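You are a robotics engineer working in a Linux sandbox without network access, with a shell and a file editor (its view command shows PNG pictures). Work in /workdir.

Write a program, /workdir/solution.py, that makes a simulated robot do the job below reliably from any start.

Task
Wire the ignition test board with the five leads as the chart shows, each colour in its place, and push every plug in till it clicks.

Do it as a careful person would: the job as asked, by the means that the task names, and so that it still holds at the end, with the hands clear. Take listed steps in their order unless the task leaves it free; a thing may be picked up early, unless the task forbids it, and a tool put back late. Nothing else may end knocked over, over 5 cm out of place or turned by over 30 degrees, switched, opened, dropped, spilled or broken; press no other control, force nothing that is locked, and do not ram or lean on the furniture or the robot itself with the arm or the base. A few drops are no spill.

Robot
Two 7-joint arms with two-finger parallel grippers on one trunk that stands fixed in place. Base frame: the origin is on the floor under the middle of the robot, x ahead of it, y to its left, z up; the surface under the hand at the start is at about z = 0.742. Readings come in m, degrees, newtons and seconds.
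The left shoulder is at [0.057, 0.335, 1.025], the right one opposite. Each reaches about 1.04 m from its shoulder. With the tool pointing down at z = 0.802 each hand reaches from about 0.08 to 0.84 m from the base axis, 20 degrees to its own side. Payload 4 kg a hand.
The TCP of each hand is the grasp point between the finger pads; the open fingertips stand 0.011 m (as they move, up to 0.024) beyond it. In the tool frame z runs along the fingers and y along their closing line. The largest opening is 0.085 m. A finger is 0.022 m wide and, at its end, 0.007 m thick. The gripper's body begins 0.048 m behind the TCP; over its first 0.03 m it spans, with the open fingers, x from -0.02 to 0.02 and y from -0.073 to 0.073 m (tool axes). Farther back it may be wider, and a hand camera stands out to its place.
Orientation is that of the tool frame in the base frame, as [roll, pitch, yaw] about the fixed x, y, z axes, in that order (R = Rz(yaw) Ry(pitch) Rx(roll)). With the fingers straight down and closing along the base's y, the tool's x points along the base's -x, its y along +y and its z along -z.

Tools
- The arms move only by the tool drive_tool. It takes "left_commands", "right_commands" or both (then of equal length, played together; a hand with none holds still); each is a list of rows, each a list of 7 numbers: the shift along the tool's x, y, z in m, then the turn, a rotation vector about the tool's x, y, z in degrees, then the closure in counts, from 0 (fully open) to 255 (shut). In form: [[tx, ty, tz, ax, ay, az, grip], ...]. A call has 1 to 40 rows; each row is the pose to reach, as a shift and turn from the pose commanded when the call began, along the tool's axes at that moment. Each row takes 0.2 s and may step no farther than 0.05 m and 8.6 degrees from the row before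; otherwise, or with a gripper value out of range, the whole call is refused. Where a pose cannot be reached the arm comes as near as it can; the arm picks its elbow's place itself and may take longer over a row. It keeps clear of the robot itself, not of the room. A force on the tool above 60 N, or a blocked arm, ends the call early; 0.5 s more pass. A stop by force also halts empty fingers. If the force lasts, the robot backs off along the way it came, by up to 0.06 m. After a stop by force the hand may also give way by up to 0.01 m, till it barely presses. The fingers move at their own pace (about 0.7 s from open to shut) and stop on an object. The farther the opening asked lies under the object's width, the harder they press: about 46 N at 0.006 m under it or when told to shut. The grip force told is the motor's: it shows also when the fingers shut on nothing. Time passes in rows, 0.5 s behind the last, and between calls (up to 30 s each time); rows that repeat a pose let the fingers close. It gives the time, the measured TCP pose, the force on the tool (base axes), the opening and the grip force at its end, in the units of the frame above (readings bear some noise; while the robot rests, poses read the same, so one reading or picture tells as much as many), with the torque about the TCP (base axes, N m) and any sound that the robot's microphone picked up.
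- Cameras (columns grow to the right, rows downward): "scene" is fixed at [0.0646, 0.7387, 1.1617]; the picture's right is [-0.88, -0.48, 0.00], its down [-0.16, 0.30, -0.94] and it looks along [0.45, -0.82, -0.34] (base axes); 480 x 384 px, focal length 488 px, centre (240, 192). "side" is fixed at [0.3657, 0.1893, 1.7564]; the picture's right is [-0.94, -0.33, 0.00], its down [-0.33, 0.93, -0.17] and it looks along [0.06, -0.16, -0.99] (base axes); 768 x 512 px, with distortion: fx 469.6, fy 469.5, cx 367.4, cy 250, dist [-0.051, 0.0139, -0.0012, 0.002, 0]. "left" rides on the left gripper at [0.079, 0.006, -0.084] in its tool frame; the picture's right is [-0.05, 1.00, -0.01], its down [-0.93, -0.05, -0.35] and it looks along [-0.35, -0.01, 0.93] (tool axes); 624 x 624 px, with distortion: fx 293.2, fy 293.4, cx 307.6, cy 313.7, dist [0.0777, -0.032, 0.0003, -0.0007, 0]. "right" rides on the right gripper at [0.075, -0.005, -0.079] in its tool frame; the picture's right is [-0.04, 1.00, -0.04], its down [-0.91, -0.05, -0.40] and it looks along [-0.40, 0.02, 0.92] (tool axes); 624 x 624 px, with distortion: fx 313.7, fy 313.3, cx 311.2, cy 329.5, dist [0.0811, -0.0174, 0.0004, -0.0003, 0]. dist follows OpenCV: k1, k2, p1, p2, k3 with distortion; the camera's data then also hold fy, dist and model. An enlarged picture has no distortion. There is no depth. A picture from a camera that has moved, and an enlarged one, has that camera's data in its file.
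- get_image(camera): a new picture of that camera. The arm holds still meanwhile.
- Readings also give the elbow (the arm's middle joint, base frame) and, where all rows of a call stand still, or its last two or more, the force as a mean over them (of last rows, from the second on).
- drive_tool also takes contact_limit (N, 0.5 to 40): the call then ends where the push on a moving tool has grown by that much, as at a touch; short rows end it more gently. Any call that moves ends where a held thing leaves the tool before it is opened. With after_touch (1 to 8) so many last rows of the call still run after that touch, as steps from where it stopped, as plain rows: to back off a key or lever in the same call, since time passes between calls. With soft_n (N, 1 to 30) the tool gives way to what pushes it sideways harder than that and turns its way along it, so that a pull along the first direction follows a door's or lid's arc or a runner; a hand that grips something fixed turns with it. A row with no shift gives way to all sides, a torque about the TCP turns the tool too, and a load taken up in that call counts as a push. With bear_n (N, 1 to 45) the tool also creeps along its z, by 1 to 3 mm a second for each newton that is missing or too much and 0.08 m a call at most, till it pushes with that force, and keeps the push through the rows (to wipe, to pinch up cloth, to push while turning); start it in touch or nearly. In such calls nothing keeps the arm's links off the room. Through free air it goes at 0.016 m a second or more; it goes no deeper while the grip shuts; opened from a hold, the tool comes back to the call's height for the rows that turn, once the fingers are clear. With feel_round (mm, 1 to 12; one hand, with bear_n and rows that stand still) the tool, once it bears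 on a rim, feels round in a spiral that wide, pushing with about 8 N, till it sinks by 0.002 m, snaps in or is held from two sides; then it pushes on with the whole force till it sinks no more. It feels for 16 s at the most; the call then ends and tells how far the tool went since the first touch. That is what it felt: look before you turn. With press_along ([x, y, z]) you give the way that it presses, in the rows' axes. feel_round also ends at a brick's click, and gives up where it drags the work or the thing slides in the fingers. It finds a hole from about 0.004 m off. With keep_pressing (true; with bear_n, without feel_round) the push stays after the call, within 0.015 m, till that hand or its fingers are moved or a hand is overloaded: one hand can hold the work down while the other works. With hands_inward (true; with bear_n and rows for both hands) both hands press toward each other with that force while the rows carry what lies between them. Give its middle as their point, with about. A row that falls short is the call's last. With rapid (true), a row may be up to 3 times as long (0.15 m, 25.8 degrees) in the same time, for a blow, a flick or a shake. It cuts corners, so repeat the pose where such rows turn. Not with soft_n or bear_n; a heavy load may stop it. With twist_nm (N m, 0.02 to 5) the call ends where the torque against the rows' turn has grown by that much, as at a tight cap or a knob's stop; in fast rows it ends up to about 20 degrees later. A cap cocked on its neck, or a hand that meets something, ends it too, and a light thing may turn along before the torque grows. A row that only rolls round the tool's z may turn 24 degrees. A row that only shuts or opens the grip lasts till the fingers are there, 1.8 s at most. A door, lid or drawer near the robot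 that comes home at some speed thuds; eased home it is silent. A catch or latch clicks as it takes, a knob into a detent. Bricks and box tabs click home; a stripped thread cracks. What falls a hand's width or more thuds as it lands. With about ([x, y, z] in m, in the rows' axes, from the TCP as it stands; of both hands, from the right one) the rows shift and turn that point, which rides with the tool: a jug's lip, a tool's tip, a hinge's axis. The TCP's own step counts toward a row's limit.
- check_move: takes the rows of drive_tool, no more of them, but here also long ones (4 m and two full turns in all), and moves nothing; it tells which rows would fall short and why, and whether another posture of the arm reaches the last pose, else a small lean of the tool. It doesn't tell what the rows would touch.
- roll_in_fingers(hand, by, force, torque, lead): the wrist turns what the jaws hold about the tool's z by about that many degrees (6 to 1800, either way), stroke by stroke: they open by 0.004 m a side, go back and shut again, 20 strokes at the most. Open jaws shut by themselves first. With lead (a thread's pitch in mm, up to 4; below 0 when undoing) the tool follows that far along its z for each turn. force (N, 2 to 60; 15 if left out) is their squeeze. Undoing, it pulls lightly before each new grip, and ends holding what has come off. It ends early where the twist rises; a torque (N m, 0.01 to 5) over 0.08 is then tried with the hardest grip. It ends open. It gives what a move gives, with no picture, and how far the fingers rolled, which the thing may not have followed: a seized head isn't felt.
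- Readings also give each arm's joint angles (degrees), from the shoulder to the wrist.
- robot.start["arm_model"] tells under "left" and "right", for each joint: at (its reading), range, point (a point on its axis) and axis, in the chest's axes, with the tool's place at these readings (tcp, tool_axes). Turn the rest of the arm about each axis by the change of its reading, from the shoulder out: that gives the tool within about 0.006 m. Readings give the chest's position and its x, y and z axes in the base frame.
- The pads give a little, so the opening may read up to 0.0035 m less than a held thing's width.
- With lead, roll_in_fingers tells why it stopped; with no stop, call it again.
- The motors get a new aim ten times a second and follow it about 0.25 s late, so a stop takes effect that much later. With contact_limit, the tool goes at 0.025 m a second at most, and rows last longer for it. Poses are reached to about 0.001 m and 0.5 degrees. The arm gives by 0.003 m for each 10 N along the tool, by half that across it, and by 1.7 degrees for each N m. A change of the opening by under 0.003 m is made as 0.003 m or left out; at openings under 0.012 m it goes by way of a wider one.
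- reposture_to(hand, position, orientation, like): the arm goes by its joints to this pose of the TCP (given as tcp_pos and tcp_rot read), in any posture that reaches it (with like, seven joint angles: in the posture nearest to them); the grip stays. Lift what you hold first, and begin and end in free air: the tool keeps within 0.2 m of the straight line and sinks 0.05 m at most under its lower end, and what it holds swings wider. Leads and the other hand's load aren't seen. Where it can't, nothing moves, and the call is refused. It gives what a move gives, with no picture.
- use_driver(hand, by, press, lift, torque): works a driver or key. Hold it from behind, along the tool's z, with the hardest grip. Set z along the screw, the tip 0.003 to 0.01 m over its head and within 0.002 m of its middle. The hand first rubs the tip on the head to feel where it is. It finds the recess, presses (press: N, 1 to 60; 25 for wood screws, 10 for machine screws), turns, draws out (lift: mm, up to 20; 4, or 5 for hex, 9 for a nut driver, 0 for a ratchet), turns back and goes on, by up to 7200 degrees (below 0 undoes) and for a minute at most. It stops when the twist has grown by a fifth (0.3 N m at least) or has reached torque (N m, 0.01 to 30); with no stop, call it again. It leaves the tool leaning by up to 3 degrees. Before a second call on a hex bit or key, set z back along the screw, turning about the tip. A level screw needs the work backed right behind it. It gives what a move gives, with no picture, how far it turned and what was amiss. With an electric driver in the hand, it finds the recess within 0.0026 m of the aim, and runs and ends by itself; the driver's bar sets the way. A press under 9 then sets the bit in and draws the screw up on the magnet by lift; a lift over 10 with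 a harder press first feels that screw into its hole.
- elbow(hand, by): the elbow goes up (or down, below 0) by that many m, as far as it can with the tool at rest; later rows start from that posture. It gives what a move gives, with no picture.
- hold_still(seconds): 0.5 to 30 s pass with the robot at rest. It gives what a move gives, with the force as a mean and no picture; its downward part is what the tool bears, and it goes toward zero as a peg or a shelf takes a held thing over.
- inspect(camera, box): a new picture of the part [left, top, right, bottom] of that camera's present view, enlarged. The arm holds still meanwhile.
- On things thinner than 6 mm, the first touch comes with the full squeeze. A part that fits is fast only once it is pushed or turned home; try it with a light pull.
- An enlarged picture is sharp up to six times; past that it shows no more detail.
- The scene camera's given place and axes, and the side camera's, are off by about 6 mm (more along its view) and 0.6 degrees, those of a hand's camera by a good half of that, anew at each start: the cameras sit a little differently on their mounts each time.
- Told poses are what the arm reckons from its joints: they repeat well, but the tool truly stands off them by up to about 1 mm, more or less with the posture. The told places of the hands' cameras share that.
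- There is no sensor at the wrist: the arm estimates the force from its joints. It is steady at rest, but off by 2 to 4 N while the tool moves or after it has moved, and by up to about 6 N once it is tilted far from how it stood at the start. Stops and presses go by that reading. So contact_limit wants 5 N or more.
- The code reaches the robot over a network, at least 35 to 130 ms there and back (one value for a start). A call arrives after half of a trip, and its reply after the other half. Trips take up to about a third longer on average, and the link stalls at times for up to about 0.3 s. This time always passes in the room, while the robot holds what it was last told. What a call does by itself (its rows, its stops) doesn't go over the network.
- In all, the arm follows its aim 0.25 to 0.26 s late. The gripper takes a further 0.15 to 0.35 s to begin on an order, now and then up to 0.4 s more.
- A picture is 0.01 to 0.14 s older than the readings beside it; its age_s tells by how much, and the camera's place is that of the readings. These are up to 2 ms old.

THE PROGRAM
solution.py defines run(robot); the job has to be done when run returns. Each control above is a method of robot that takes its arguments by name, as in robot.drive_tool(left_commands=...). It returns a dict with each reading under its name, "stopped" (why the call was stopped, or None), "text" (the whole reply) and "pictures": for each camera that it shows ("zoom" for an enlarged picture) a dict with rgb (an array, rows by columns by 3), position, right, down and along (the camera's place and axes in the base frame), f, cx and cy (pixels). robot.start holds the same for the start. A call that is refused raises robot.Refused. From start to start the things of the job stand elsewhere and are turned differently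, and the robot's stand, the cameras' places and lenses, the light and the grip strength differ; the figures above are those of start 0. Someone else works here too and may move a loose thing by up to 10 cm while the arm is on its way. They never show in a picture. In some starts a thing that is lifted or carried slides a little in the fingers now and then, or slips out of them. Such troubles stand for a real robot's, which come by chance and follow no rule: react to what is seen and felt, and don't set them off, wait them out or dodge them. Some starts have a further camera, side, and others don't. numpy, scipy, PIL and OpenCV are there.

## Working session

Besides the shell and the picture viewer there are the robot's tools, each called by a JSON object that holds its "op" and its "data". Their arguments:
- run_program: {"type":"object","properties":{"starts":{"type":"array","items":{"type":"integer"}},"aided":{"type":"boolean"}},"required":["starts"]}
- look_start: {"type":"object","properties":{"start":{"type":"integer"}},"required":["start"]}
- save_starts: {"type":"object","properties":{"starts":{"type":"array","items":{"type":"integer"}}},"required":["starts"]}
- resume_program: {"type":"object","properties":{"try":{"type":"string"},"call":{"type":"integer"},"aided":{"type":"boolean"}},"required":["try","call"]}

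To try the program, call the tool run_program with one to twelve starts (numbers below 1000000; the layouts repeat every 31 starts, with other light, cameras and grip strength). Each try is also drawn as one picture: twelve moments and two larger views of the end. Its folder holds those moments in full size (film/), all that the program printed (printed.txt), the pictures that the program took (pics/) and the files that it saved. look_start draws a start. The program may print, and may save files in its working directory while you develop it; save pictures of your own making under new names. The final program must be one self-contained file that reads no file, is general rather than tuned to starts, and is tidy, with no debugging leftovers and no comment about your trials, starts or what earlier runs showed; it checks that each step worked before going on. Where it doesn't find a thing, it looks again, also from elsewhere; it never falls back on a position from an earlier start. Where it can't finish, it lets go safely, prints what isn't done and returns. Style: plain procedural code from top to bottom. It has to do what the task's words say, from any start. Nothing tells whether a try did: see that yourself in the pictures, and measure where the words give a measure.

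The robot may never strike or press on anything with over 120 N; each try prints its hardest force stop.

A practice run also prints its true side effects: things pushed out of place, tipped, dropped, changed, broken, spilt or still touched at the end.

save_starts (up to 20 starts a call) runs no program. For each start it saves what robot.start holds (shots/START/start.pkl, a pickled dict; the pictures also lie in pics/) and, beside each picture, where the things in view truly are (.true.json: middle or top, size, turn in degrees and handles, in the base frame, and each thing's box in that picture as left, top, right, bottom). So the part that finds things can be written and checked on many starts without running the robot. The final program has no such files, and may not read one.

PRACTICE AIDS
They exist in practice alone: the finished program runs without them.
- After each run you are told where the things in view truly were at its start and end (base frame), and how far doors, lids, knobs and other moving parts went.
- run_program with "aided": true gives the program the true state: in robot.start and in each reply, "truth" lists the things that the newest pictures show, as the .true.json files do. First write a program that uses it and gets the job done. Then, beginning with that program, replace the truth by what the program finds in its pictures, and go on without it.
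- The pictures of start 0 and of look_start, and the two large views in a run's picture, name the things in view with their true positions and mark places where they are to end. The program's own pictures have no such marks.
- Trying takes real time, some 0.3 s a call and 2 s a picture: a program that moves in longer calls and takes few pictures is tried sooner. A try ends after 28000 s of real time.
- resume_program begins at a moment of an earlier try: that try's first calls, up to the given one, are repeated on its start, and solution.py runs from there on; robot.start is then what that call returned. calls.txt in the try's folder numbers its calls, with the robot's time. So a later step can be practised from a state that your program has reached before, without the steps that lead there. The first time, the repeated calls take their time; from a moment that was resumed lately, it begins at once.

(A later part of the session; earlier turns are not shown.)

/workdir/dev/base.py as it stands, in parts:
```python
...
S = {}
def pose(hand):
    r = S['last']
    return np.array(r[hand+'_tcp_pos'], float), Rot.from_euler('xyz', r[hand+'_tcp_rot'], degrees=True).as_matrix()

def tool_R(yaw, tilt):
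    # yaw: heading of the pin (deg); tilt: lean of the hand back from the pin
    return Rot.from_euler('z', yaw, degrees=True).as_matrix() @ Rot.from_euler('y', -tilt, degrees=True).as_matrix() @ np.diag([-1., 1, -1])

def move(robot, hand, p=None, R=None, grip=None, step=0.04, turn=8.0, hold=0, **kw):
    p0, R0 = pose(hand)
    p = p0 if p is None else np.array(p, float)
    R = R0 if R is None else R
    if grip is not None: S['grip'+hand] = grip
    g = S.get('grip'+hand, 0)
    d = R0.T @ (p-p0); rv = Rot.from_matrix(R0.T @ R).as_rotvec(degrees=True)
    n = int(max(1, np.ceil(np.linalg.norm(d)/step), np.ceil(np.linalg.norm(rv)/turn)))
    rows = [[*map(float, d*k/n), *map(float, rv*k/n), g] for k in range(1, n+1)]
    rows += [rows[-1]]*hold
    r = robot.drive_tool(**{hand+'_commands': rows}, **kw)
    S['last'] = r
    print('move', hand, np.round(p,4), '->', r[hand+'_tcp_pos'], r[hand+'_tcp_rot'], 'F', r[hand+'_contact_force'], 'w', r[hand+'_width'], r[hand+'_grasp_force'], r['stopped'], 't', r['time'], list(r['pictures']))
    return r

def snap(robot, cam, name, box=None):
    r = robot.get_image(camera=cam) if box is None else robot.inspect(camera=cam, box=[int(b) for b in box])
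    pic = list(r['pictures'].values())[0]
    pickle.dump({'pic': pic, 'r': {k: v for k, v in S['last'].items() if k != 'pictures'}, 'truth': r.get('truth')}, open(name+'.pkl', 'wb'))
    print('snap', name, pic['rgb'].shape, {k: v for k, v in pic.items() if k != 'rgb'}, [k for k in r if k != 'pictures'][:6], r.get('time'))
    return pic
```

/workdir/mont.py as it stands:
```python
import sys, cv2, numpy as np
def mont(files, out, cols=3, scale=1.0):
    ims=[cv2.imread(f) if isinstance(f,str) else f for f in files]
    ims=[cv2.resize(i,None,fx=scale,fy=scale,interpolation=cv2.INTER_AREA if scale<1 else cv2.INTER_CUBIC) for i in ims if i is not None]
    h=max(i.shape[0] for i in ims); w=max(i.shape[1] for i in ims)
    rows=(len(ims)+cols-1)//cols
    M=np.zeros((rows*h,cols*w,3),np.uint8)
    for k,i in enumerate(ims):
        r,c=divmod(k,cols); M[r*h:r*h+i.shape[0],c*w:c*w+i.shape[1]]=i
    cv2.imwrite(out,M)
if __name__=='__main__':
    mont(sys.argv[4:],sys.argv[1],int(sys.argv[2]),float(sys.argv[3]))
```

View /workdir/v/a.png

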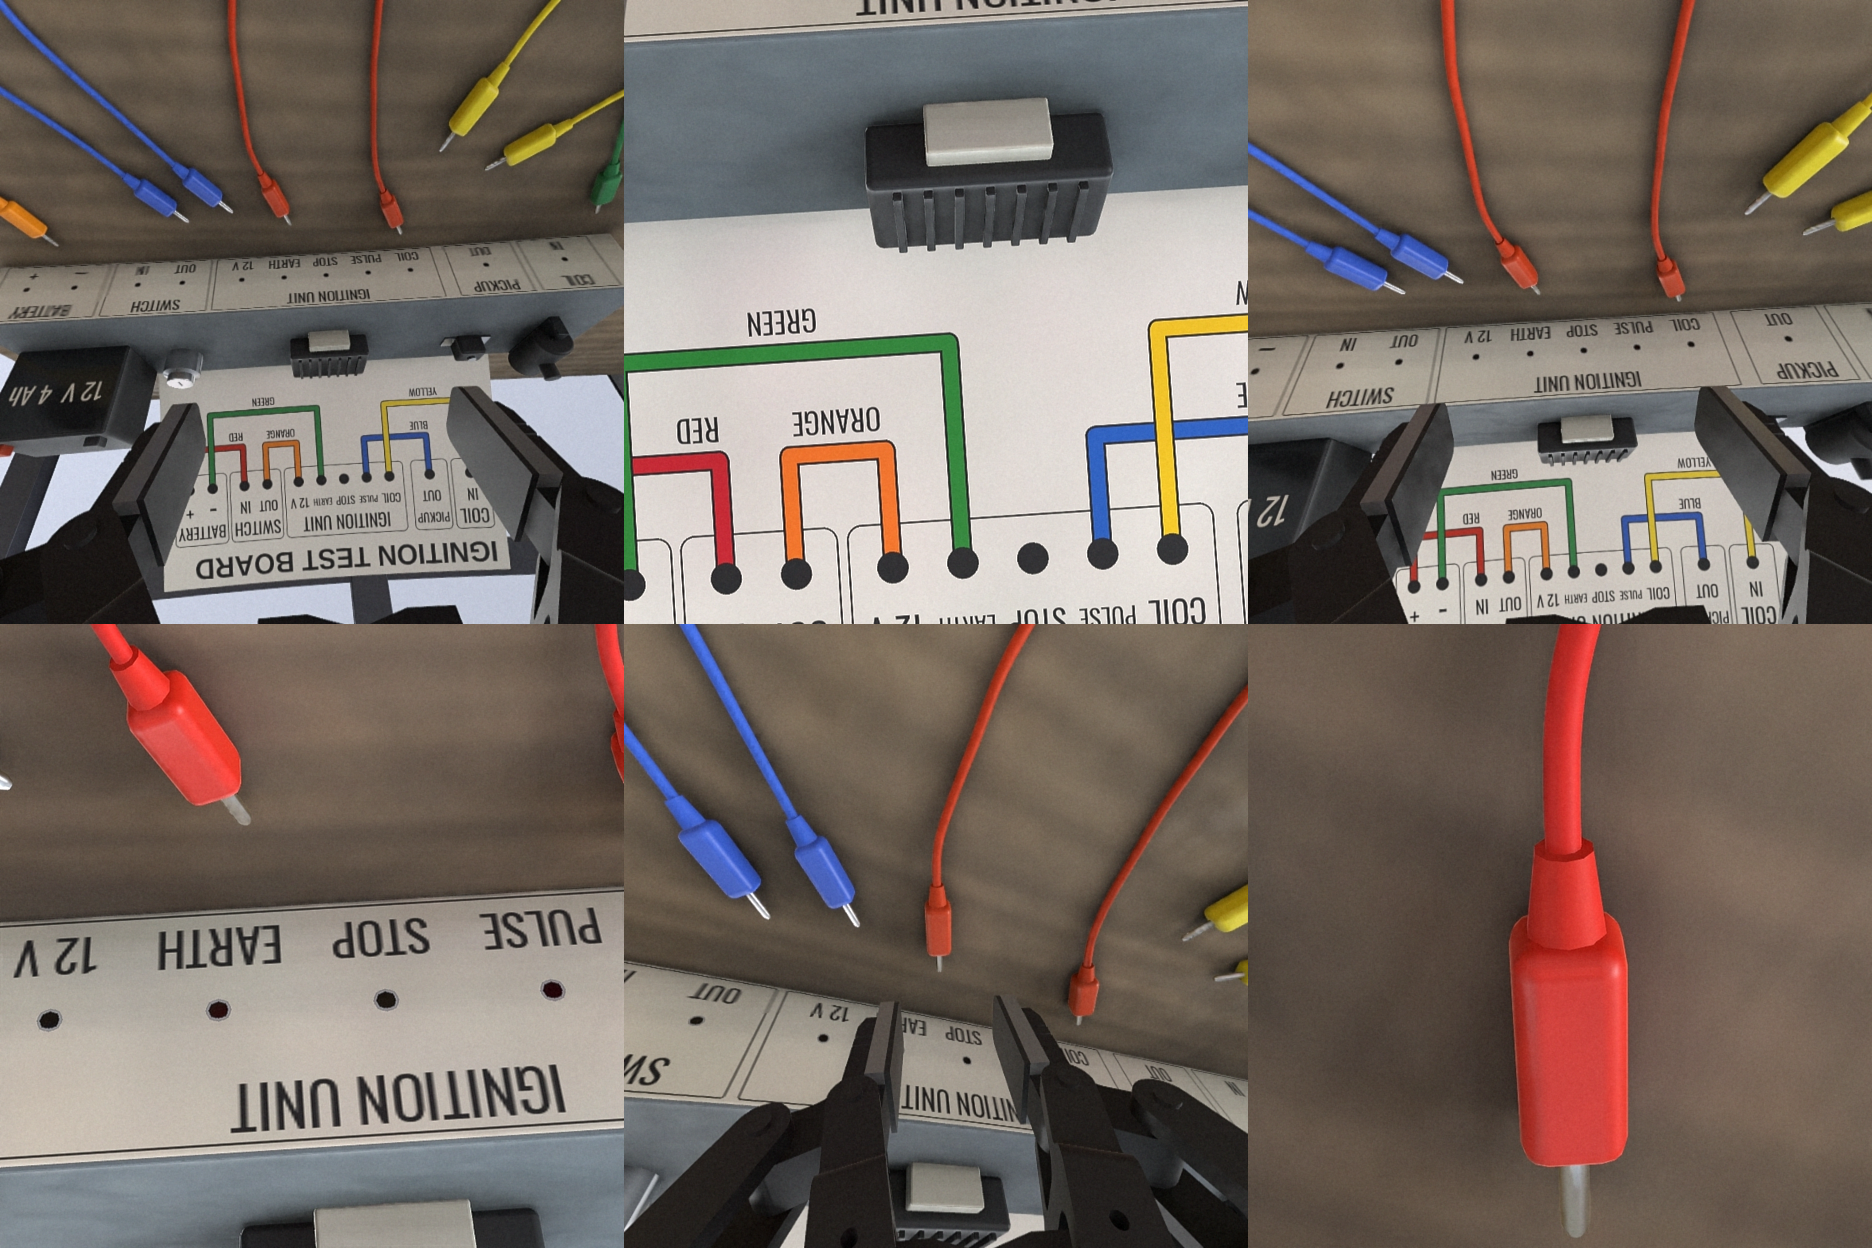

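View /workdir/v/b.png

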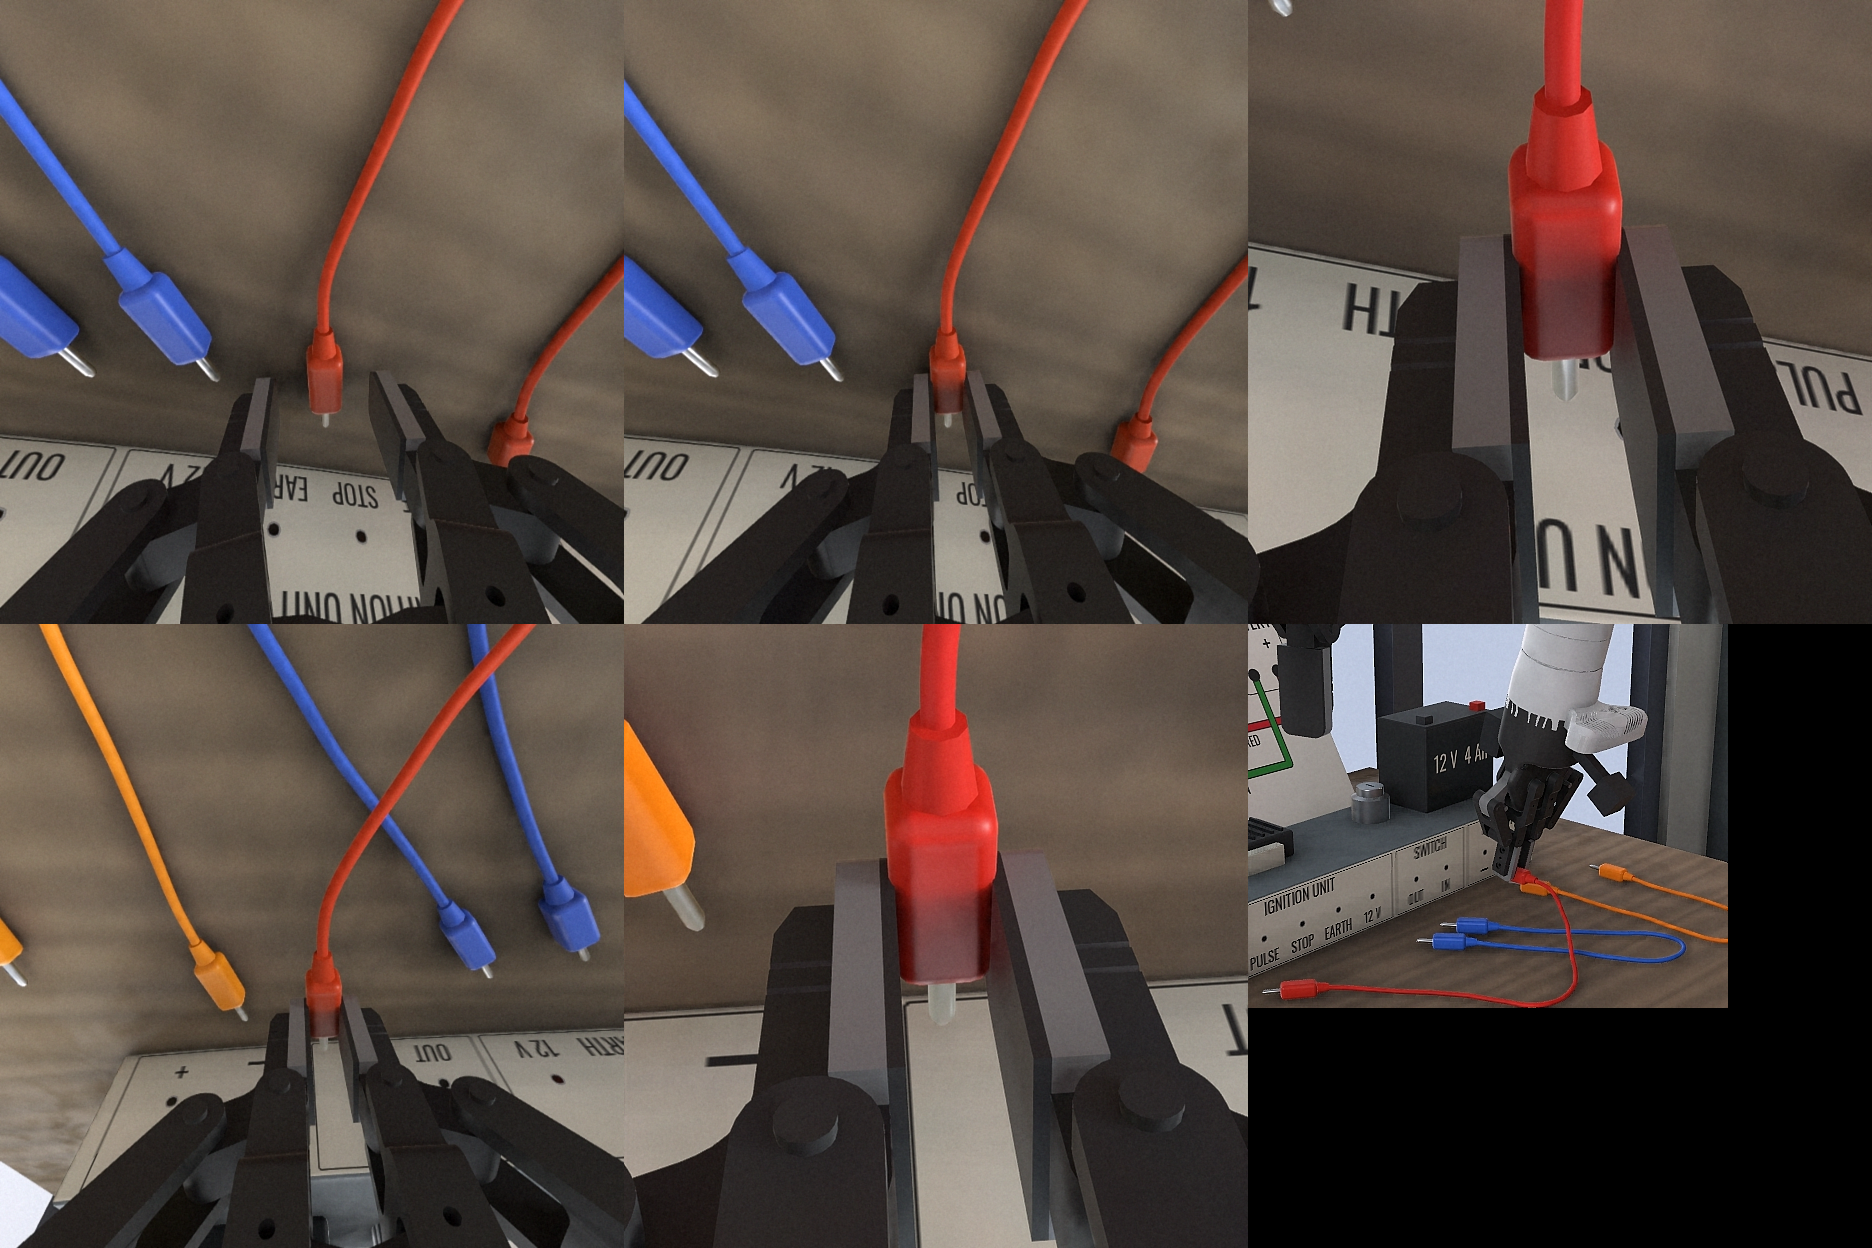

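```bash
cd /workdir; cat > dev/cam.py <<'E'
import numpy as np, cv2, pickle, json
def axes(pic):
    u,_,vt=np.linalg.svd(np.array([pic['right'],pic['down'],pic['along']],float)); return u@vt
def Kd(pic):
    return np.array([[pic['f'],0,pic['cx']],[0,pic.get('fy',pic['f']),pic['cy']],[0,0,1.]]), np.array(pic.get('dist',np.zeros(5)),float)
def project(pic,P,off=0.0):
    P=np.asarray(P,float); q=(P.reshape(-1,3)-pic['position'])@axes(pic).T
    K,d=Kd(pic); x=q[:,0]/q[:,2]; y=q[:,1]/q[:,2]; r2=x*x+y*y
    k=1+d[0]*r2+d[1]*r2*r2
    xd=x*k+2*d[2]*x*y+d[3]*(r2+2*x*x); yd=y*k+d[2]*(r2+2*y*y)+2*d[3]*x*y
    uv=np.stack([K[0,0]*xd+K[0,2]+off,K[1,1]*yd+K[1,2]+off],-1)
    uv[(q[:,2]<0.005)|(r2>2.6)]=-1e4
    return uv.reshape(P.shape[:-1]+(2,))
def rays(pic,uv,off=0.0):
    K,d=Kd(pic); n=cv2.undistortPoints(np.asarray(uv,float).reshape(-1,1,2)-off,K,d).reshape(-1,2)
    v=np.c_[n,np.ones(len(n))]@axes(pic); return v/np.linalg.norm(v,axis=1,keepdims=True)
def onz(pic,uv,z):
    v=rays(pic,uv); return pic['position']+v*((z-pic['position'][2])/v[:,2])[:,None]
def tri(os,ds):
    A=sum(np.eye(3)-np.outer(d,d) for d in ds); b=sum((np.eye(3)-np.outer(d,d))@o for o,d in zip(os,ds))
    p=np.linalg.solve(A,b); return p,[np.linalg.norm(np.cross(p-o,d)) for o,d in zip(os,ds)]
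def load(f):
    if f.endswith('.pkl'): return pickle.load(open(f,'rb'))['pic']
    j=json.load(open(f[:-4]+'.json')); j={k:(np.array(v) if isinstance(v,list) else v) for k,v in j.items()}
    j['rgb']=cv2.imread(f)[:,:,::-1].copy(); return j
E
python3 - <<'E'
import sys; sys.path.insert(0,'dev')
from cam import *
np.set_printoptions(precision=4,suppress=True)
R='runs/002_start0/'
a0,a2,a5=[load(R+n+'.pkl') for n in ('a0','a2','a5')]
def ref(pic,uv):
    g=pic['rgb'].mean(2); u,v=map(int,uv); w=g[v-5:v+6,u-5:u+6]; m=np.clip(np.median(w)*0.8-w,0,None)
    y,x=np.mgrid[v-5:v+6,u-5:u+6]; return (m*x).sum()/m.sum(),(m*y).sum()/m.sum()
p0=[(75,287),(137,285),(182,283),(241,280),(284,277),(326,275),(368,272),(410,270),(486,265)]
p2=[(7,371),(92,365),(151,362),(228,357),(282,353),(336,351),(389,347),(443,344),(540,339)]
Ps=[]
for a,b in zip(p0,p2):
    p,e=tri([a0['position'],a2['position']],[rays(a0,ref(a0,a))[0],rays(a2,ref(a2,b))[0]]); print(p,np.array(e)); Ps.append(p)
Ps=np.array(Ps); print(np.linalg.norm(np.diff(Ps,axis=0),axis=1))
Q=onz(a0,[ref(a0,a) for a in [(26,290)]+p0+[(564,259)]],Ps[:,2].mean()); print(Q, np.linalg.norm(np.diff(Q,axis=0),axis=1))
c=np.array([0.536,0.003,0.748]); u=np.array([np.cos(.14),np.sin(.14),0]); w=np.array([-u[1],u[0],0])
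for n,uv,z in [('tip',(1576-1248,1238-624),.748),('pinL',(1561-1248,1180-624),.748),('pinR',(1590-1248,1180-624),.748),('front',(1575-1248,1165-624),.7534),('rear bottom',(1568-1248,912-624),.7426),('tailL',(1533-1248,845-624),.748),('tailR',(1593-1248,845-624),.748),('tail0L',(1527-1248,930-624),.748),('tail0R',(1606-1248,928-624),.748),('cabL',(1544-1248,780-624),.748),('cabR',(1581-1248,780-624),.748)]:
    p=onz(a5,uv,z)[0]-c; print(n,round(p@u*1e3,1),round(p@w*1e3,1))
E
python3 - <<'E'
import json,numpy as np
for i in range(16):
    th={}
    for c in ['scene','left','right','side']:
        for t in json.load(open(f'/workdir/shots/{i}/pics/000_{c}.true.json'))['things']:
            th[(t['name'],tuple(t.get('centre',[0])))]=t
    pl=[t for k,t in sorted(th.items()) if 'plug' in k[0]]
    print(i,pl[0]['size'],' '.join(f"{t['name'][0]}({t['centre'][0]:.2f},{t['centre'][1]:.2f},{t['centre'][2]*1000-700:.0f},{t['yaw']+90:.0f},{t['tilt']-90})" for t in pl))
E
```

```text
[ 0.5523 -0.1941  0.7721] [0.0002 0.0002]
[ 0.5643 -0.1403  0.7721] [0.0002 0.0002]
[ 0.5731 -0.1012  0.7721] [0.0001 0.0001]
[ 0.5855 -0.0476  0.7718] [0.0002 0.0002]
[ 0.5939 -0.0083  0.7719] [0.0002 0.0002]
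[0.6029 0.0308 0.7718] [0.0001 0.0001]
[0.6118 0.07   0.7717] [0.0002 0.0002]
[0.6206 0.1092 0.7717] [0.0001 0.0001]
[0.6361 0.1779 0.7715] [0.0001 0.0001]
[0.0551 0.0401 0.055  0.0402 0.0401 0.0402 0.0402 0.0704]
[[ 0.5441 -0.2336  0.7718]
 [ 0.5527 -0.1943  0.7718]
 [ 0.5647 -0.1404  0.7718]
 [ 0.5734 -0.1013  0.7718]
 [ 0.5855 -0.0474  0.7718]
 [ 0.5941 -0.0082  0.7718]
 [ 0.6029  0.0309  0.7718]
 [ 0.6116  0.0702  0.7718]
 [ 0.6204  0.1093  0.7718]
 [ 0.6356  0.1777  0.7718]
 [ 0.6507  0.2462  0.7718]] [0.0402 0.0552 0.0401 0.0552 0.0402 0.0401 0.0402 0.0401 0.0702 0.0701]
tip 22.8 2.9
pinL 13.4 1.2
pinR 13.6 4.7
front 6.8 2.6
rear bottom -19.5 2.9
tailL -30.2 -0.7
tailR -29.9 5.3
tail0L -20.6 -1.6
tail0R -20.4 6.6
cabL -37.0 0.6
cabR -36.9 4.2
0 [0.012, 0.012, 0.051] b(0.51,-0.09,48,24,0) b(0.51,-0.05,48,25,0) g(0.60,0.31,48,11,0) g(0.61,0.26,48,12,0) o(0.45,-0.27,48,-12,0) o(0.50,-0.20,48,2,0) r(0.54,0.00,48,8,0) r(0.58,0.09,48,16,0) y(0.51,0.14,48,-38,0) y(0.55,0.19,49,-70,-1)
1 [0.013, 0.013, 0.055] b(0.57,-0.08,53,10,0) b(0.57,-0.04,53,11,0) g(0.46,0.26,53,-16,0) g(0.54,0.29,53,-18,0) o(0.54,-0.14,53,-15,0) o(0.55,-0.18,53,-11,0) r(0.57,0.01,53,-32,0) r(0.59,0.08,53,-39,0) y(0.43,0.20,53,-50,0) y(0.54,0.20,53,-7,0)
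2 [0.011, 0.011, 0.047] b(0.45,-0.27,48,-42,0) b(0.48,-0.28,48,-71,0) g(0.55,0.15,48,51,0) g(0.57,0.05,48,52,0) o(0.41,-0.34,48,2,0) o(0.46,-0.30,48,-12,0) p(0.56,0.28,74,-41,-90) r(0.51,-0.17,48,-48,0) r(0.53,-0.13,48,-43,0) y(0.48,-0.03,48,8,-1) y(0.53,-0.03,48,-13,0)
3 [0.012, 0.012, 0.05] b(0.46,-0.22,54,20,0) b(0.50,-0.34,54,-10,0) g(0.53,0.10,54,29,0) g(0.54,0.05,54,15,0) o(0.46,-0.36,54,-31,0) o(0.50,-0.41,54,-17,0) p(0.55,0.31,81,-51,-90) r(0.46,-0.12,54,42,0) r(0.48,-0.18,54,-6,0) y(0.53,-0.07,54,-24,0) y(0.55,-0.01,54,2,0)
4 [0.012, 0.012, 0.052] b(0.57,-0.08,52,18,0) b(0.59,-0.13,53,45,-2) g(0.50,0.28,52,47,0) g(0.56,0.34,52,14,0) o(0.56,-0.23,52,-57,0) o(0.60,-0.18,52,-9,0) r(0.55,0.07,52,6,0) r(0.62,0.02,52,17,0) y(0.46,0.20,52,-20,0) y(0.54,0.12,52,-11,0)
5 [0.013, 0.013, 0.054] b(0.57,0.03,54,37,0) b(0.60,0.07,54,13,0) g(0.39,0.34,54,50,0) g(0.46,0.42,54,-17,0) o(0.54,-0.02,54,40,0) o(0.57,-0.10,54,54,0) r(0.52,0.22,54,14,0) r(0.57,0.19,54,39,0) y(0.47,0.37,54,34,0) y(0.49,0.27,54,-14,0)
6 [0.011, 0.011, 0.048] b(0.63,-0.12,41,43,0) b(0.66,-0.10,41,48,0) g(0.50,0.15,41,10,0) g(0.51,0.10,41,10,0) o(0.59,-0.30,41,20,0) o(0.60,-0.22,41,14,0) r(0.59,-0.04,41,25,0) r(0.60,0.03,41,19,-1) y(0.59,0.09,41,0,0) y(0.59,0.15,41,0,0)
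7 [0.012, 0.012, 0.05] b(0.46,-0.09,37,3,0) b(0.49,-0.12,37,11,0) g(0.46,0.14,37,-57,0) g(0.50,0.21,37,-37,0) o(0.51,-0.18,37,24,0) o(0.55,-0.27,37,19,0) r(0.50,-0.04,37,-43,0) r(0.51,0.07,37,-19,0) y(0.41,-0.03,37,-29,0) y(0.44,0.12,37,-24,0)
8 [0.012, 0.012, 0.049] b(0.43,-0.12,55,-8,0) b(0.47,-0.15,55,-11,0) g(0.52,0.13,55,-35,0) g(0.53,0.21,55,-45,0) o(0.45,-0.34,55,-20,0) o(0.46,-0.32,55,-36,0) r(0.41,-0.07,55,43,-2) r(0.46,-0.07,55,-41,0) y(0.47,0.00,55,-37,0) y(0.47,0.06,55,-64,0)
9 [0.011, 0.011, 0.047] b(0.48,-0.26,41,-7,0) b(0.49,-0.21,41,-7,0) g(0.52,0.08,41,-7,0) g(0.54,0.03,41,9,0) o(0.40,-0.41,41,-12,0) o(0.42,-0.33,41,6,0) r(0.46,-0.13,41,22,0) r(0.46,-0.11,41,22,0) y(0.49,-0.06,41,-32,0) y(0.50,-0.05,41,-37,0)
10 [0.013, 0.013, 0.054] b(0.52,-0.22,39,-7,0) b(0.53,-0.16,39,46,0) g(0.44,0.15,39,-43,0) g(0.49,0.32,39,22,0) o(0.54,-0.26,39,39,0) o(0.61,-0.34,39,3,0) r(0.47,-0.03,39,14,0) r(0.47,-0.09,39,21,0) y(0.49,0.04,39,22,0) y(0.52,0.14,39,21,0)
11 [0.012, 0.012, 0.05] b(0.47,-0.19,49,-31,0) b(0.50,-0.14,49,-27,0) g(0.46,0.16,49,9,-2) g(0.47,0.20,49,-2,0) o(0.41,-0.27,49,-38,0) o(0.44,-0.25,49,-32,0) r(0.45,-0.08,49,-12,0) r(0.49,-0.04,49,-19,0) y(0.49,0.05,49,-23,0) y(0.50,0.10,49,-23,0)
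12 [0.011, 0.011, 0.048] b(0.49,-0.06,45,7,0) b(0.51,-0.11,46,6,-2) g(0.52,0.23,45,-4,0) g(0.58,0.29,45,-10,0) o(0.47,-0.22,45,-39,0) o(0.50,-0.19,45,-40,0) r(0.50,-0.04,45,-26,0) r(0.55,0.05,45,8,0) y(0.53,0.14,45,-54,0) y(0.56,0.11,45,-1,0)
13 [0.011, 0.011, 0.048] b(0.53,-0.18,48,4,0) b(0.57,-0.08,48,10,0) g(0.68,0.19,48,-46,0) g(0.69,0.28,48,-47,0) o(0.50,-0.25,48,0,0) o(0.51,-0.24,48,-11,0) r(0.59,0.03,48,11,0) r(0.60,-0.02,48,11,0) y(0.58,0.19,48,44,0) y(0.61,0.11,48,43,0)
14 [0.012, 0.012, 0.052] b(0.51,-0.20,56,-45,0) b(0.56,-0.15,56,-20,0) g(0.45,0.13,56,13,0) g(0.51,0.14,56,-23,0) o(0.64,-0.22,56,-1,0) o(0.70,-0.32,56,1,0) r(0.59,-0.07,56,-20,0) r(0.59,-0.05,56,-22,0) y(0.64,0.12,56,68,0) y(0.66,0.06,56,63,0)
15 [0.011, 0.011, 0.047] b(0.64,-0.10,39,21,0) b(0.66,-0.14,39,21,0) g(0.56,0.27,39,24,0) g(0.57,0.17,39,-30,0) o(0.50,-0.09,39,56,0) o(0.51,-0.17,40,36,-2) r(0.58,-0.01,39,0,0) r(0.62,-0.02,39,-2,0) y(0.59,0.11,39,2,0) y(0.61,0.07,39,52,0)
```

```bash
cd /workdir; sed -i "s/    print('snap'.*//; s/r\['stopped'\], 't', r\['time'\], list(r\['pictures'\]))/r['stopped'], 't', r['time'], {k: v for k, v in r.items() if not k.startswith(('left', 'right', 'chest')) and k not in ('text','time','stopped','pictures','truth')})/" dev/base.py; cat dev/base.py - > solution.py <<'E'

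def run(robot):
    S['last'] = robot.start
    h = 'right'
    T = 12
    u = np.array([np.cos(.14), np.sin(.14), 0])
    g = np.array([0.536, 0.003, 0]) - 0.0093*u
    move(robot, h, g + [0, 0, 0.82], tool_R(8, T), grip=150)
    move(robot, h, g + [0, 0, 0.769], tool_R(8, T))
    move(robot, h, grip=255)
    p, R = pose(h)
    tip = R.T @ (np.array([0.536, 0.003, 0.748]) + 0.0255*u - p); tip[1] = 0
    print('tip', tip)
    move(robot, h, g + [0, 0, 0.81])
    n = np.array([np.cos(np.radians(-12.55)), np.sin(np.radians(-12.55)), 0]); w = np.array([-n[1], n[0], 0])
    sock = np.array([0.5643, -0.1403, 0.772]) + 0.004*n - 0.003*w
    R = tool_R(-12.55, T)
    move(robot, h, sock - 0.02*n - R@tip, R)
    snap(robot, h, 'b0', [262, 330, 382, 450])
    move(robot, 'left', [0.52, 0.25, 0.92], tool_R(-60, 20))
    r = robot.check_move(left_commands=[[0, 0, 0, 0, 0, 40, 0], [0, 0, 0, 0, 0, 120, 0], [-0.5, 0, 0, 0, 0, 0, 0]]); print({k: v for k, v in r.items() if k != 'truth'})
    r = robot.check_move(left_commands=[[0, 0, -0.01, 0, 0, 0, 0]]); print({k: v for k, v in r.items() if k != 'truth'})
    move(robot, 'left', [0.565, 0.10, 0.90], tool_R(-100, 50))
    snap(robot, 'left', 'b1')
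    snap(robot, 'left', 'b2', [150, 130, 450, 430])
    move(robot, h, sock - 0.003*n - R@tip, R)
    move(robot, h, sock - 0.003*n - R@tip, R)
    snap(robot, h, 'b3', [262, 330, 382, 450])
    snap(robot, 'left', 'b4', [250, 180, 370, 300])
    for k in range(1, 13):
        r = move(robot, h, sock + 0.002*k*n - R@tip, R)
        if abs(np.dot(r['right_contact_force'], n)) > 45: break
    print(r['text'])
    snap(robot, h, 'b5', [262, 330, 382, 450])
    snap(robot, 'left', 'b6', [250, 180, 370, 300])
E
```

```text
(no output)
```

{"op": "run_program", "data": {"starts": [0], "aided": true}}

```text
start 0: the program ran to its end; ended at 22 s after 30 calls; force stops 0; side effects: ig board is still touched; ig red lead b is still touched; picture: runs/003_start0/film.png
truly, at the start (base frame, m): red lead middle [0.447, 0.058, 0.745]; red plug middle [0.577, 0.094, 0.748], turned -74.0 degrees; red plug middle [0.536, 0.003, 0.748], turned -82.0 degrees; orange lead middle [0.367, -0.211, 0.745]; orange plug middle [0.503, -0.196, 0.748], turned -88.0 degrees; orange plug middle [0.452, -0.268, 0.748], turned -102.0 degrees; green lead middle [0.489, 0.264, 0.746]; green plug middle [0.597, 0.312, 0.748], turned -79.0 degrees; green plug middle [0.607, 0.261, 0.748], turned -78.0 degrees; blue lead middle [0.406, -0.11, 0.745]; blue plug middle [0.512, -0.047, 0.748], turned -65.0 degrees; blue plug middle [0.511, -0.086, 0.748], turned -66.0 degrees; yellow lead middle [0.46, 0.251, 0.749]; yellow plug middle [0.548, 0.187, 0.749], turned -160.0 degrees; yellow plug middle [0.512, 0.144, 0.748], turned -128.0 degrees; ignition test board middle [0.664, -0.002, 0.823], turned -103.0 degrees
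truly, at the end (base frame, m): red lead middle [0.472, -0.033, 0.75]; red plug middle [0.573, 0.089, 0.748], turned -48.0 degrees; red plug middle [0.564, -0.144, 0.772], turned -102.0 degrees; orange lead middle [0.367, -0.211, 0.745]; orange plug middle [0.503, -0.196, 0.748], turned -88.0 degrees; orange plug middle [0.452, -0.268, 0.748], turned -102.0 degrees; green lead middle [0.489, 0.264, 0.746]; green plug middle [0.597, 0.312, 0.748], turned -79.0 degrees; green plug middle [0.607, 0.261, 0.748], turned -78.0 degrees; blue lead middle [0.406, -0.11, 0.745]; blue plug middle [0.512, -0.047, 0.748], turned -65.0 degrees; blue plug middle [0.511, -0.086, 0.748], turned -66.0 degrees; yellow lead middle [0.46, 0.251, 0.749]; yellow plug middle [0.548, 0.187, 0.749], turned -160.0 degrees; yellow plug middle [0.512, 0.144, 0.748], turned -128.0 degrees; ignition test board middle [0.668, -0.001, 0.823], turned -102.0 degrees
2, 167.4] F [1.9, 0.8, -1.5] w 0.0122 45.9 None t 12.3 {}
move right [ 0.5365 -0.1372  0.7929] -> [0.536, -0.1368, 0.793] [-179.9, 11.8, 167.5] F [1.5, -0.3, -1.0] w 0.0122 45.8 None t 13.2 {}
move right [ 0.5385 -0.1376  0.7929] -> [0.5385, -0.1381, 0.7933] [-179.9, 11.8, 167.4] F [-0.1, -0.2, -0.1] w 0.0122 46.0 None t 13.9 {}
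move right [ 0.5404 -0.1381  0.7929] -> [0.539, -0.1382, 0.7932] [179.9, 12.1, 167.3] F [-2.1, -0.8, -0.2] w 0.0122 45.7 None t 14.7 {}
move right [ 0.5424 -0.1385  0.7929] -> [0.5402, -0.1383, 0.7931] [180.0, 12.1, 167.2] F [-5.7, -2.5, 2.4] w 0.0122 46.2 None t 15.4 {}
move right [ 0.5443 -0.1389  0.7929] -> [0.5435, -0.1391, 0.7933] [-179.6, 11.8, 167.6] F [-8.0, -2.8, 2.9] w 0.0122 46.0 None t 16.2 {}
move right [ 0.5463 -0.1394  0.7929] -> [0.5441, -0.1394, 0.793] [-179.9, 12.2, 167.5] F [-10.5, -2.1, 3.0] w 0.0122 45.9 None t 16.9 {}
move right [ 0.5482 -0.1398  0.7929] -> [0.545, -0.1394, 0.7931] [179.9, 11.5, 167.3] F [-15.3, -2.9, 6.6] w 0.0122 45.7 None t 17.7 {}
move right [ 0.5502 -0.1402  0.7929] -> [0.5496, -0.1404, 0.7931] [-179.7, 11.8, 167.6] F [-18.9, -3.5, 8.5] w 0.0122 46.0 None t 18.4 {'heard': 'snap'}
move right [ 0.5521 -0.1407  0.7929] -> [0.5496, -0.1403, 0.793] [180.0, 11.9, 167.4] F [-21.5, -2.5, 8.7] w 0.0122 45.7 None t 19.2 {}
move right [ 0.5541 -0.1411  0.7929] -> [0.5501, -0.1403, 0.7929] [-179.8, 11.3, 167.5] F [-29.0, -2.8, 11.4] w 0.0122 45.7 None t 19.9 {}
move right [ 0.556  -0.1415  0.7929] -> [0.5521, -0.1409, 0.792] [179.9, 11.2, 167.6] F [-33.8, -2.8, 12.0] w 0.0122 46.0 None t 20.7 {}
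move right [ 0.558  -0.142   0.7929] -> [0.5585, -0.1424, 0.7895] [-179.8, 11.9, 167.8] F [-30.6, -1.7, 5.5] w 0.0122 46.0 None t 21.4 {}
time: 21.4
left_tcp_pos: [0.5271, 0.2246, 0.9174]
left_tcp_rot: [-178.5, 24.8, 113.8]
left_contact_force: [1.4, -0.2, 0.6]
left_torque: [0.01, 0.1, -0.03]
left_width: 0.0851
left_grasp_force: 0.1
left_joint angles: [-27.9, 99.8, -138.0, 103.6, 90.2, 113.9, 175.4]
left_elbow: [0.4189, 0.539, 0.9571]
right_tcp_pos: [0.5585, -0.1424, 0.7895]
right_tcp_rot: [-179.8, 11.9, 167.8]
right_contact_force: [-30.6, -1.7, 5.5]
right_torque: [0.21, 1.54, -0.03]
right_width: 0.0122
right_grasp_force: 46.0
right_joint angles: [12.6, 44.3, -19.1, 98.1, 37.3, 35.4, 112.4]
right_elbow: [0.3461, -0.272, 1.3281]
right joints allow a turn about the tool's z of: [360.0, -80.0]
chest position: [-0.0009, -0.0001, 1.0247]
chest axes: [[1.0, 0.0, 0.0008], [0.0, 1.0, 0.0001], [-0.0008, -0.0001, 1.0]]
```

```bash
cd /workdir; cd $(ls -d runs/* | tail -1); cut -c1-900 printed.txt | grep -v '^left\|^right\|^chest'; python3 ../../mont.py ../../v/a.png 4 0.8 $(ls pics/*.png | grep -v 000_ )
```

```text
move right [0.5268 0.0017 0.82  ] -> [0.5259, 0.0011, 0.8199] [179.9, 11.8, -172.0] F [0.8, 0.1, -0.7] w 0.035 0.0 None t 2.0 {}
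move right [0.5268 0.0017 0.769 ] -> [0.5279, 0.0024, 0.7689] [-179.8, 12.2, -171.9] F [2.1, 0.1, 0.2] w 0.035 0.0 None t 3.0 {}
move right [0.5279 0.0024 0.7689] -> [0.5277, 0.0019, 0.7688] [-179.7, 12.2, -171.9] F [2.0, -0.4, -0.7] w 0.0122 45.7 None t 4.5 {}
tip [-0.02871164  0.          0.02748851]
move right [0.5268 0.0017 0.81  ] -> [0.5272, 0.0017, 0.8104] [-179.7, 12.1, -171.9] F [1.6, -1.0, -0.8] w 0.0122 46.0 None t 5.5 {}
move right [ 0.515  -0.1324  0.7929] -> [0.5147, -0.1329, 0.7927] [179.7, 12.2, 167.3] F [1.5, -0.4, -0.6] w 0.0122 45.4 None t 6.8 {}
move left [0.52 0.25 0.92] -> [0.5205, 0.2493, 0.9204] [180.0, 20.3, 120.0] F [0.1, -1.1, -0.7] w 0.0851 0.1 None t 9.1 {}
{'stopped': None, 'text': 'left hand would fall short: row 1, 2, 3 (row 1: joint 6, 7 at its end (1 is at the shoulder); short by 0.001 m and 32.0 degrees; no clear posture reaches the last pose from here)', 'left hand would fall short': 'row 1, 2, 3 (row 1: joint 6, 7 at its end (1 is at the shoulder); short by 0.001 m and 32.0 degrees; no clear posture reaches the last pose from here)', 'pictures': {}}
{'stopped': None, 'text': 'every row is in reach', 'every row is in reach': '', 'pictures': {}}
move left [0.565 0.1   0.9  ] -> [0.5279, 0.2245, 0.917] [-178.4, 24.9, 113.8] F [1.5, -0.4, 0.5] w 0.0851 0.1 None t 10.7 {}
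move right [ 0.5316 -0.1361  0.7929] -> [0.5314, -0.1365, 0.7924] [-179.9, 11.7, 167.5] F [2.1, 1.2, -1.3] w 0.0122 45.6 None t 11.6 {}
move right [ 0.5316 -0.1361  0.7929] -> [0.5322, -0.1361, 0.7932] [179.8, 12.2, 167.4] F [1.9, 0.8, -1.5] w 0.0122 45.9 None t 12.3 {}
move right [ 0.5365 -0.1372  0.7929] -> [0.536, -0.1368, 0.793] [-179.9, 11.8, 167.5] F [1.5, -0.3, -1.0] w 0.0122 45.8 None t 13.2 {}
move right [ 0.5385 -0.1376  0.7929] -> [0.5385, -0.1381, 0.7933] [-179.9, 11.8, 167.4] F [-0.1, -0.2, -0.1] w 0.0122 46.0 None t 13.9 {}
move right [ 0.5404 -0.1381  0.7929] -> [0.539, -0.1382, 0.7932] [179.9, 12.1, 167.3] F [-2.1, -0.8, -0.2] w 0.0122 45.7 None t 14.7 {}
move right [ 0.5424 -0.1385  0.7929] -> [0.5402, -0.1383, 0.7931] [180.0, 12.1, 167.2] F [-5.7, -2.5, 2.4] w 0.0122 46.2 None t 15.4 {}
move right [ 0.5443 -0.1389  0.7929] -> [0.5435, -0.1391, 0.7933] [-179.6, 11.8, 167.6] F [-8.0, -2.8, 2.9] w 0.0122 46.0 None t 16.2 {}
move right [ 0.5463 -0.1394  0.7929] -> [0.5441, -0.1394, 0.793] [-179.9, 12.2, 167.5] F [-10.5, -2.1, 3.0] w 0.0122 45.9 None t 16.9 {}
move right [ 0.5482 -0.1398  0.7929] -> [0.545, -0.1394, 0.7931] [179.9, 11.5, 167.3] F [-15.3, -2.9, 6.6] w 0.0122 45.7 None t 17.7 {}
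move right [ 0.5502 -0.1402  0.7929] -> [0.5496, -0.1404, 0.7931] [-179.7, 11.8, 167.6] F [-18.9, -3.5, 8.5] w 0.0122 46.0 None t 18.4 {'heard': 'snap'}
move right [ 0.5521 -0.1407  0.7929] -> [0.5496, -0.1403, 0.793] [180.0, 11.9, 167.4] F [-21.5, -2.5, 8.7] w 0.0122 45.7 None t 19.2 {}
move right [ 0.5541 -0.1411  0.7929] -> [0.5501, -0.1403, 0.7929] [-179.8, 11.3, 167.5] F [-29.0, -2.8, 11.4] w 0.0122 45.7 None t 19.9 {}
move right [ 0.556  -0.1415  0.7929] -> [0.5521, -0.1409, 0.792] [179.9, 11.2, 167.6] F [-33.8, -2.8, 12.0] w 0.0122 46.0 None t 20.7 {}
move right [ 0.558  -0.142   0.7929] -> [0.5585, -0.1424, 0.7895] [-179.8, 11.9, 167.8] F [-30.6, -1.7, 5.5] w 0.0122 46.0 None t 21.4 {}
time: 21.4
```

View /workdir/v/a.png

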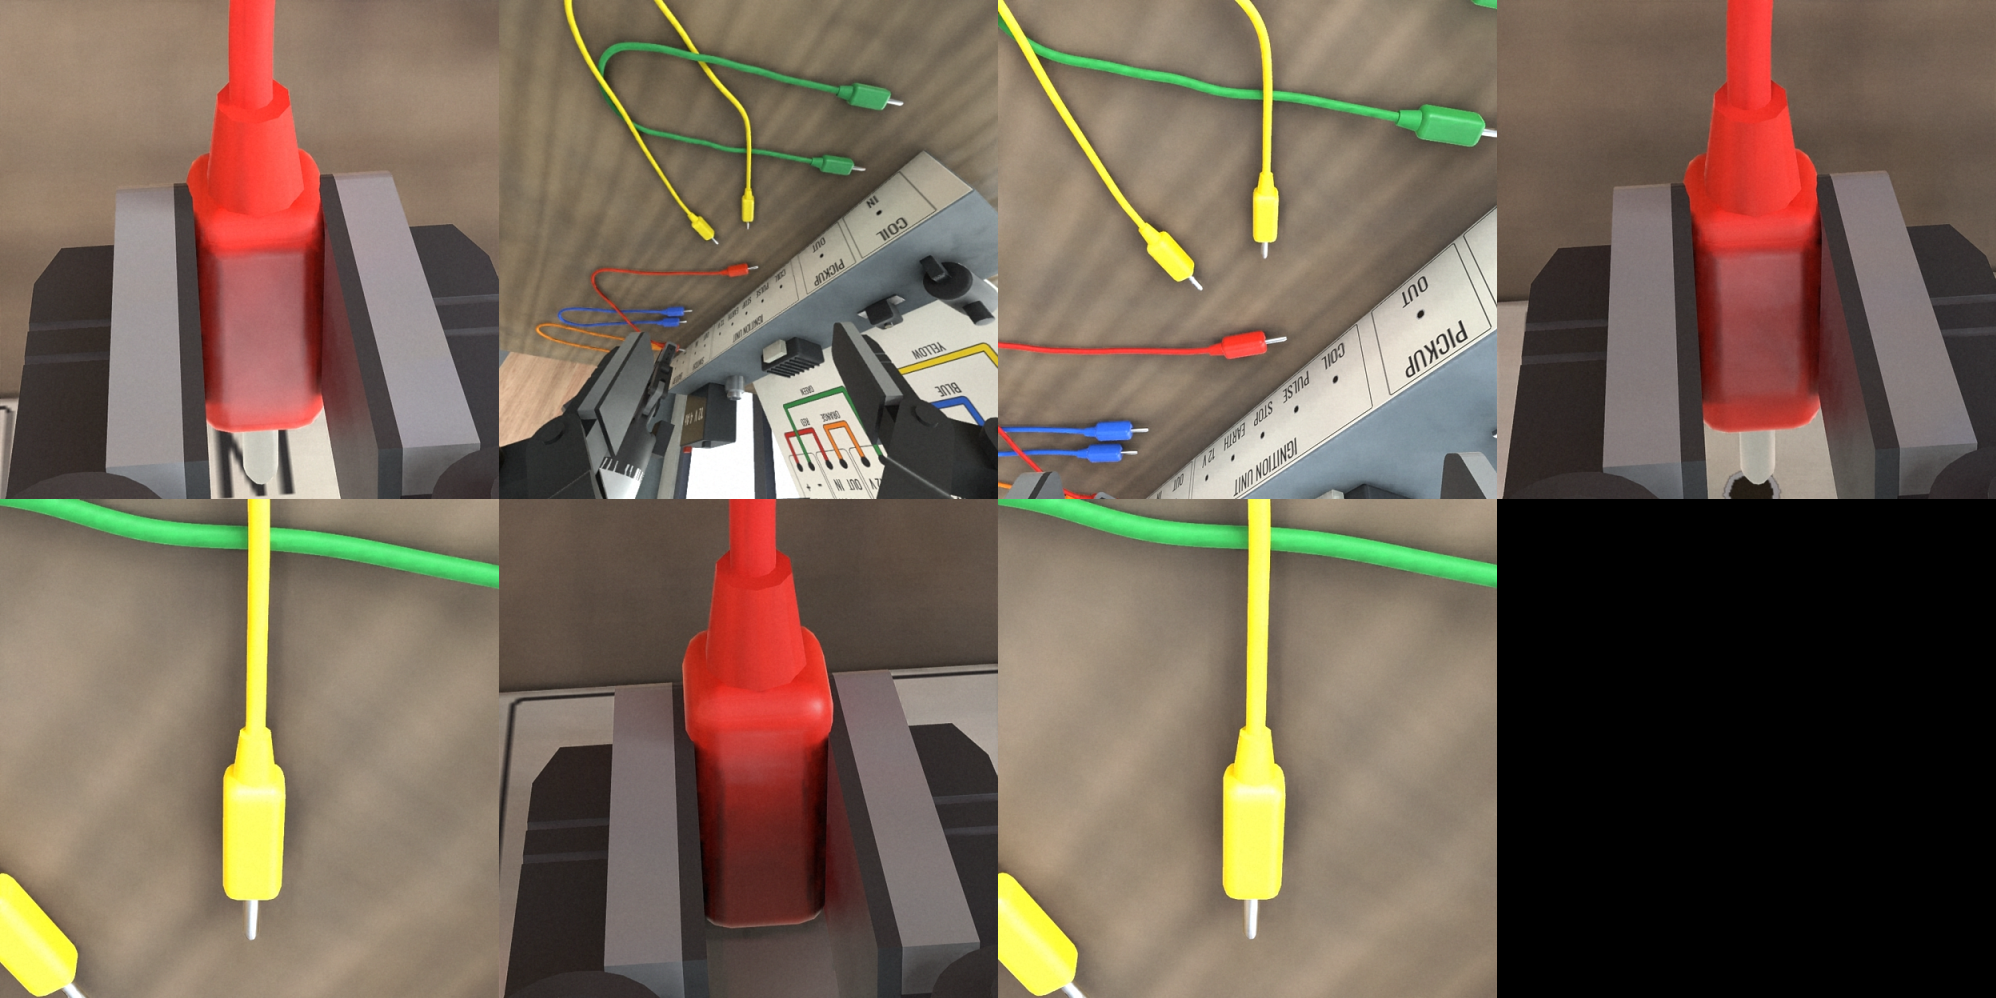

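```bash
cd /workdir; python3 - <<'E'
s=open('dev/base.py').read()
s=s.replace("    p0, R0 = pose(hand)\n","    p0, R0 = S.get('cmd'+hand) or pose(hand)\n")
s=s.replace("    S['last'] = r\n","    S['last'] = r\n    S['cmd'+hand] = (p, R) if not r['stopped'] and np.linalg.norm(pose(hand)[0]-p) < 0.012 else None\n")
s=s.replace("'->', r[hand+'_tcp_pos'], r[hand+'_tcp_rot'],","'err', np.round((pose(hand)[0]-p)*1e3,1), np.round(Rot.from_matrix(pose(hand)[1]@R.T).as_rotvec(degrees=True),1), 'q', np.round(r[hand+'_joint angles']).astype(int),")
open('dev/base.py','w').write(s)
E
cat dev/base.py - > solution.py <<'E'

def run(robot):
    S['last'] = robot.start
    for h in ('left', 'right'):
        q = np.array(S['last'][h+'_joint angles'])
        q[4] -= 180; q[5] *= -1; q[6] -= 180
        try:
            r = robot.reposture_to(hand=h, position=[0.38, 0.3 if h == 'left' else -0.3, 1.08], orientation=[180, 0, 180], like=[float(a) for a in q])
            S['last'] = r
            print(r['time'], r['stopped'], r[h+'_joint angles'], r[h+'_tcp_pos'], r[h+'_tcp_rot'], r[h+'_elbow'])
        except robot.Refused as e:
            print('refused', e)
    for h, s in (('left', 1), ('right', -1)):
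        for y in (0.3, 0.0):
            for yaw in (0, 60, 120, 0, -60, -120, 0):
                r = move(robot, h, [0.47, s*y, 0.86], tool_R(yaw, 12))
                print('   elbow', r[h+'_elbow'])
        move(robot, h, [0.5, -s*0.15, 0.86], tool_R(0, 12))
        move(robot, h, [0.3, s*0.45, 1.0], tool_R(0, 12))
    h = 'right'
    p = np.array([0.5, -0.14, 0.80])
    move(robot, h, p + [0, 0, 0.05], tool_R(-13, 12))
    for d in ([0, 0, 0], [1, 0, 0], [2, 0, 0], [3, 0, 0], [3, .5, 0], [3, 1, 0], [3, 1, .5], [3, 1, 1], [3, 1, 1], [3, .5, .5], [3, 0, 0], [0, 0, 0]):
        move(robot, h, p + np.array(d)*1e-3, tool_R(-13, 12))
    move(robot, h, [0.42, -0.14, 0.90], tool_R(0, 0), grip=190)
    move(robot, 'left', [0.42, 0.25, 1.0], tool_R(-90, 30))
    move(robot, 'left', [0.42, 0.18, 1.08], tool_R(-90, 70))
    snap(robot, 'left', 'g0')
    move(robot, h, [0.42, -0.14, 0.90], tool_R(90, 0), grip=190)
    snap(robot, 'left', 'g1')
    snap(robot, 'left', 'g2', [220, 180, 400, 360])
E
```

```text
(no output)
```

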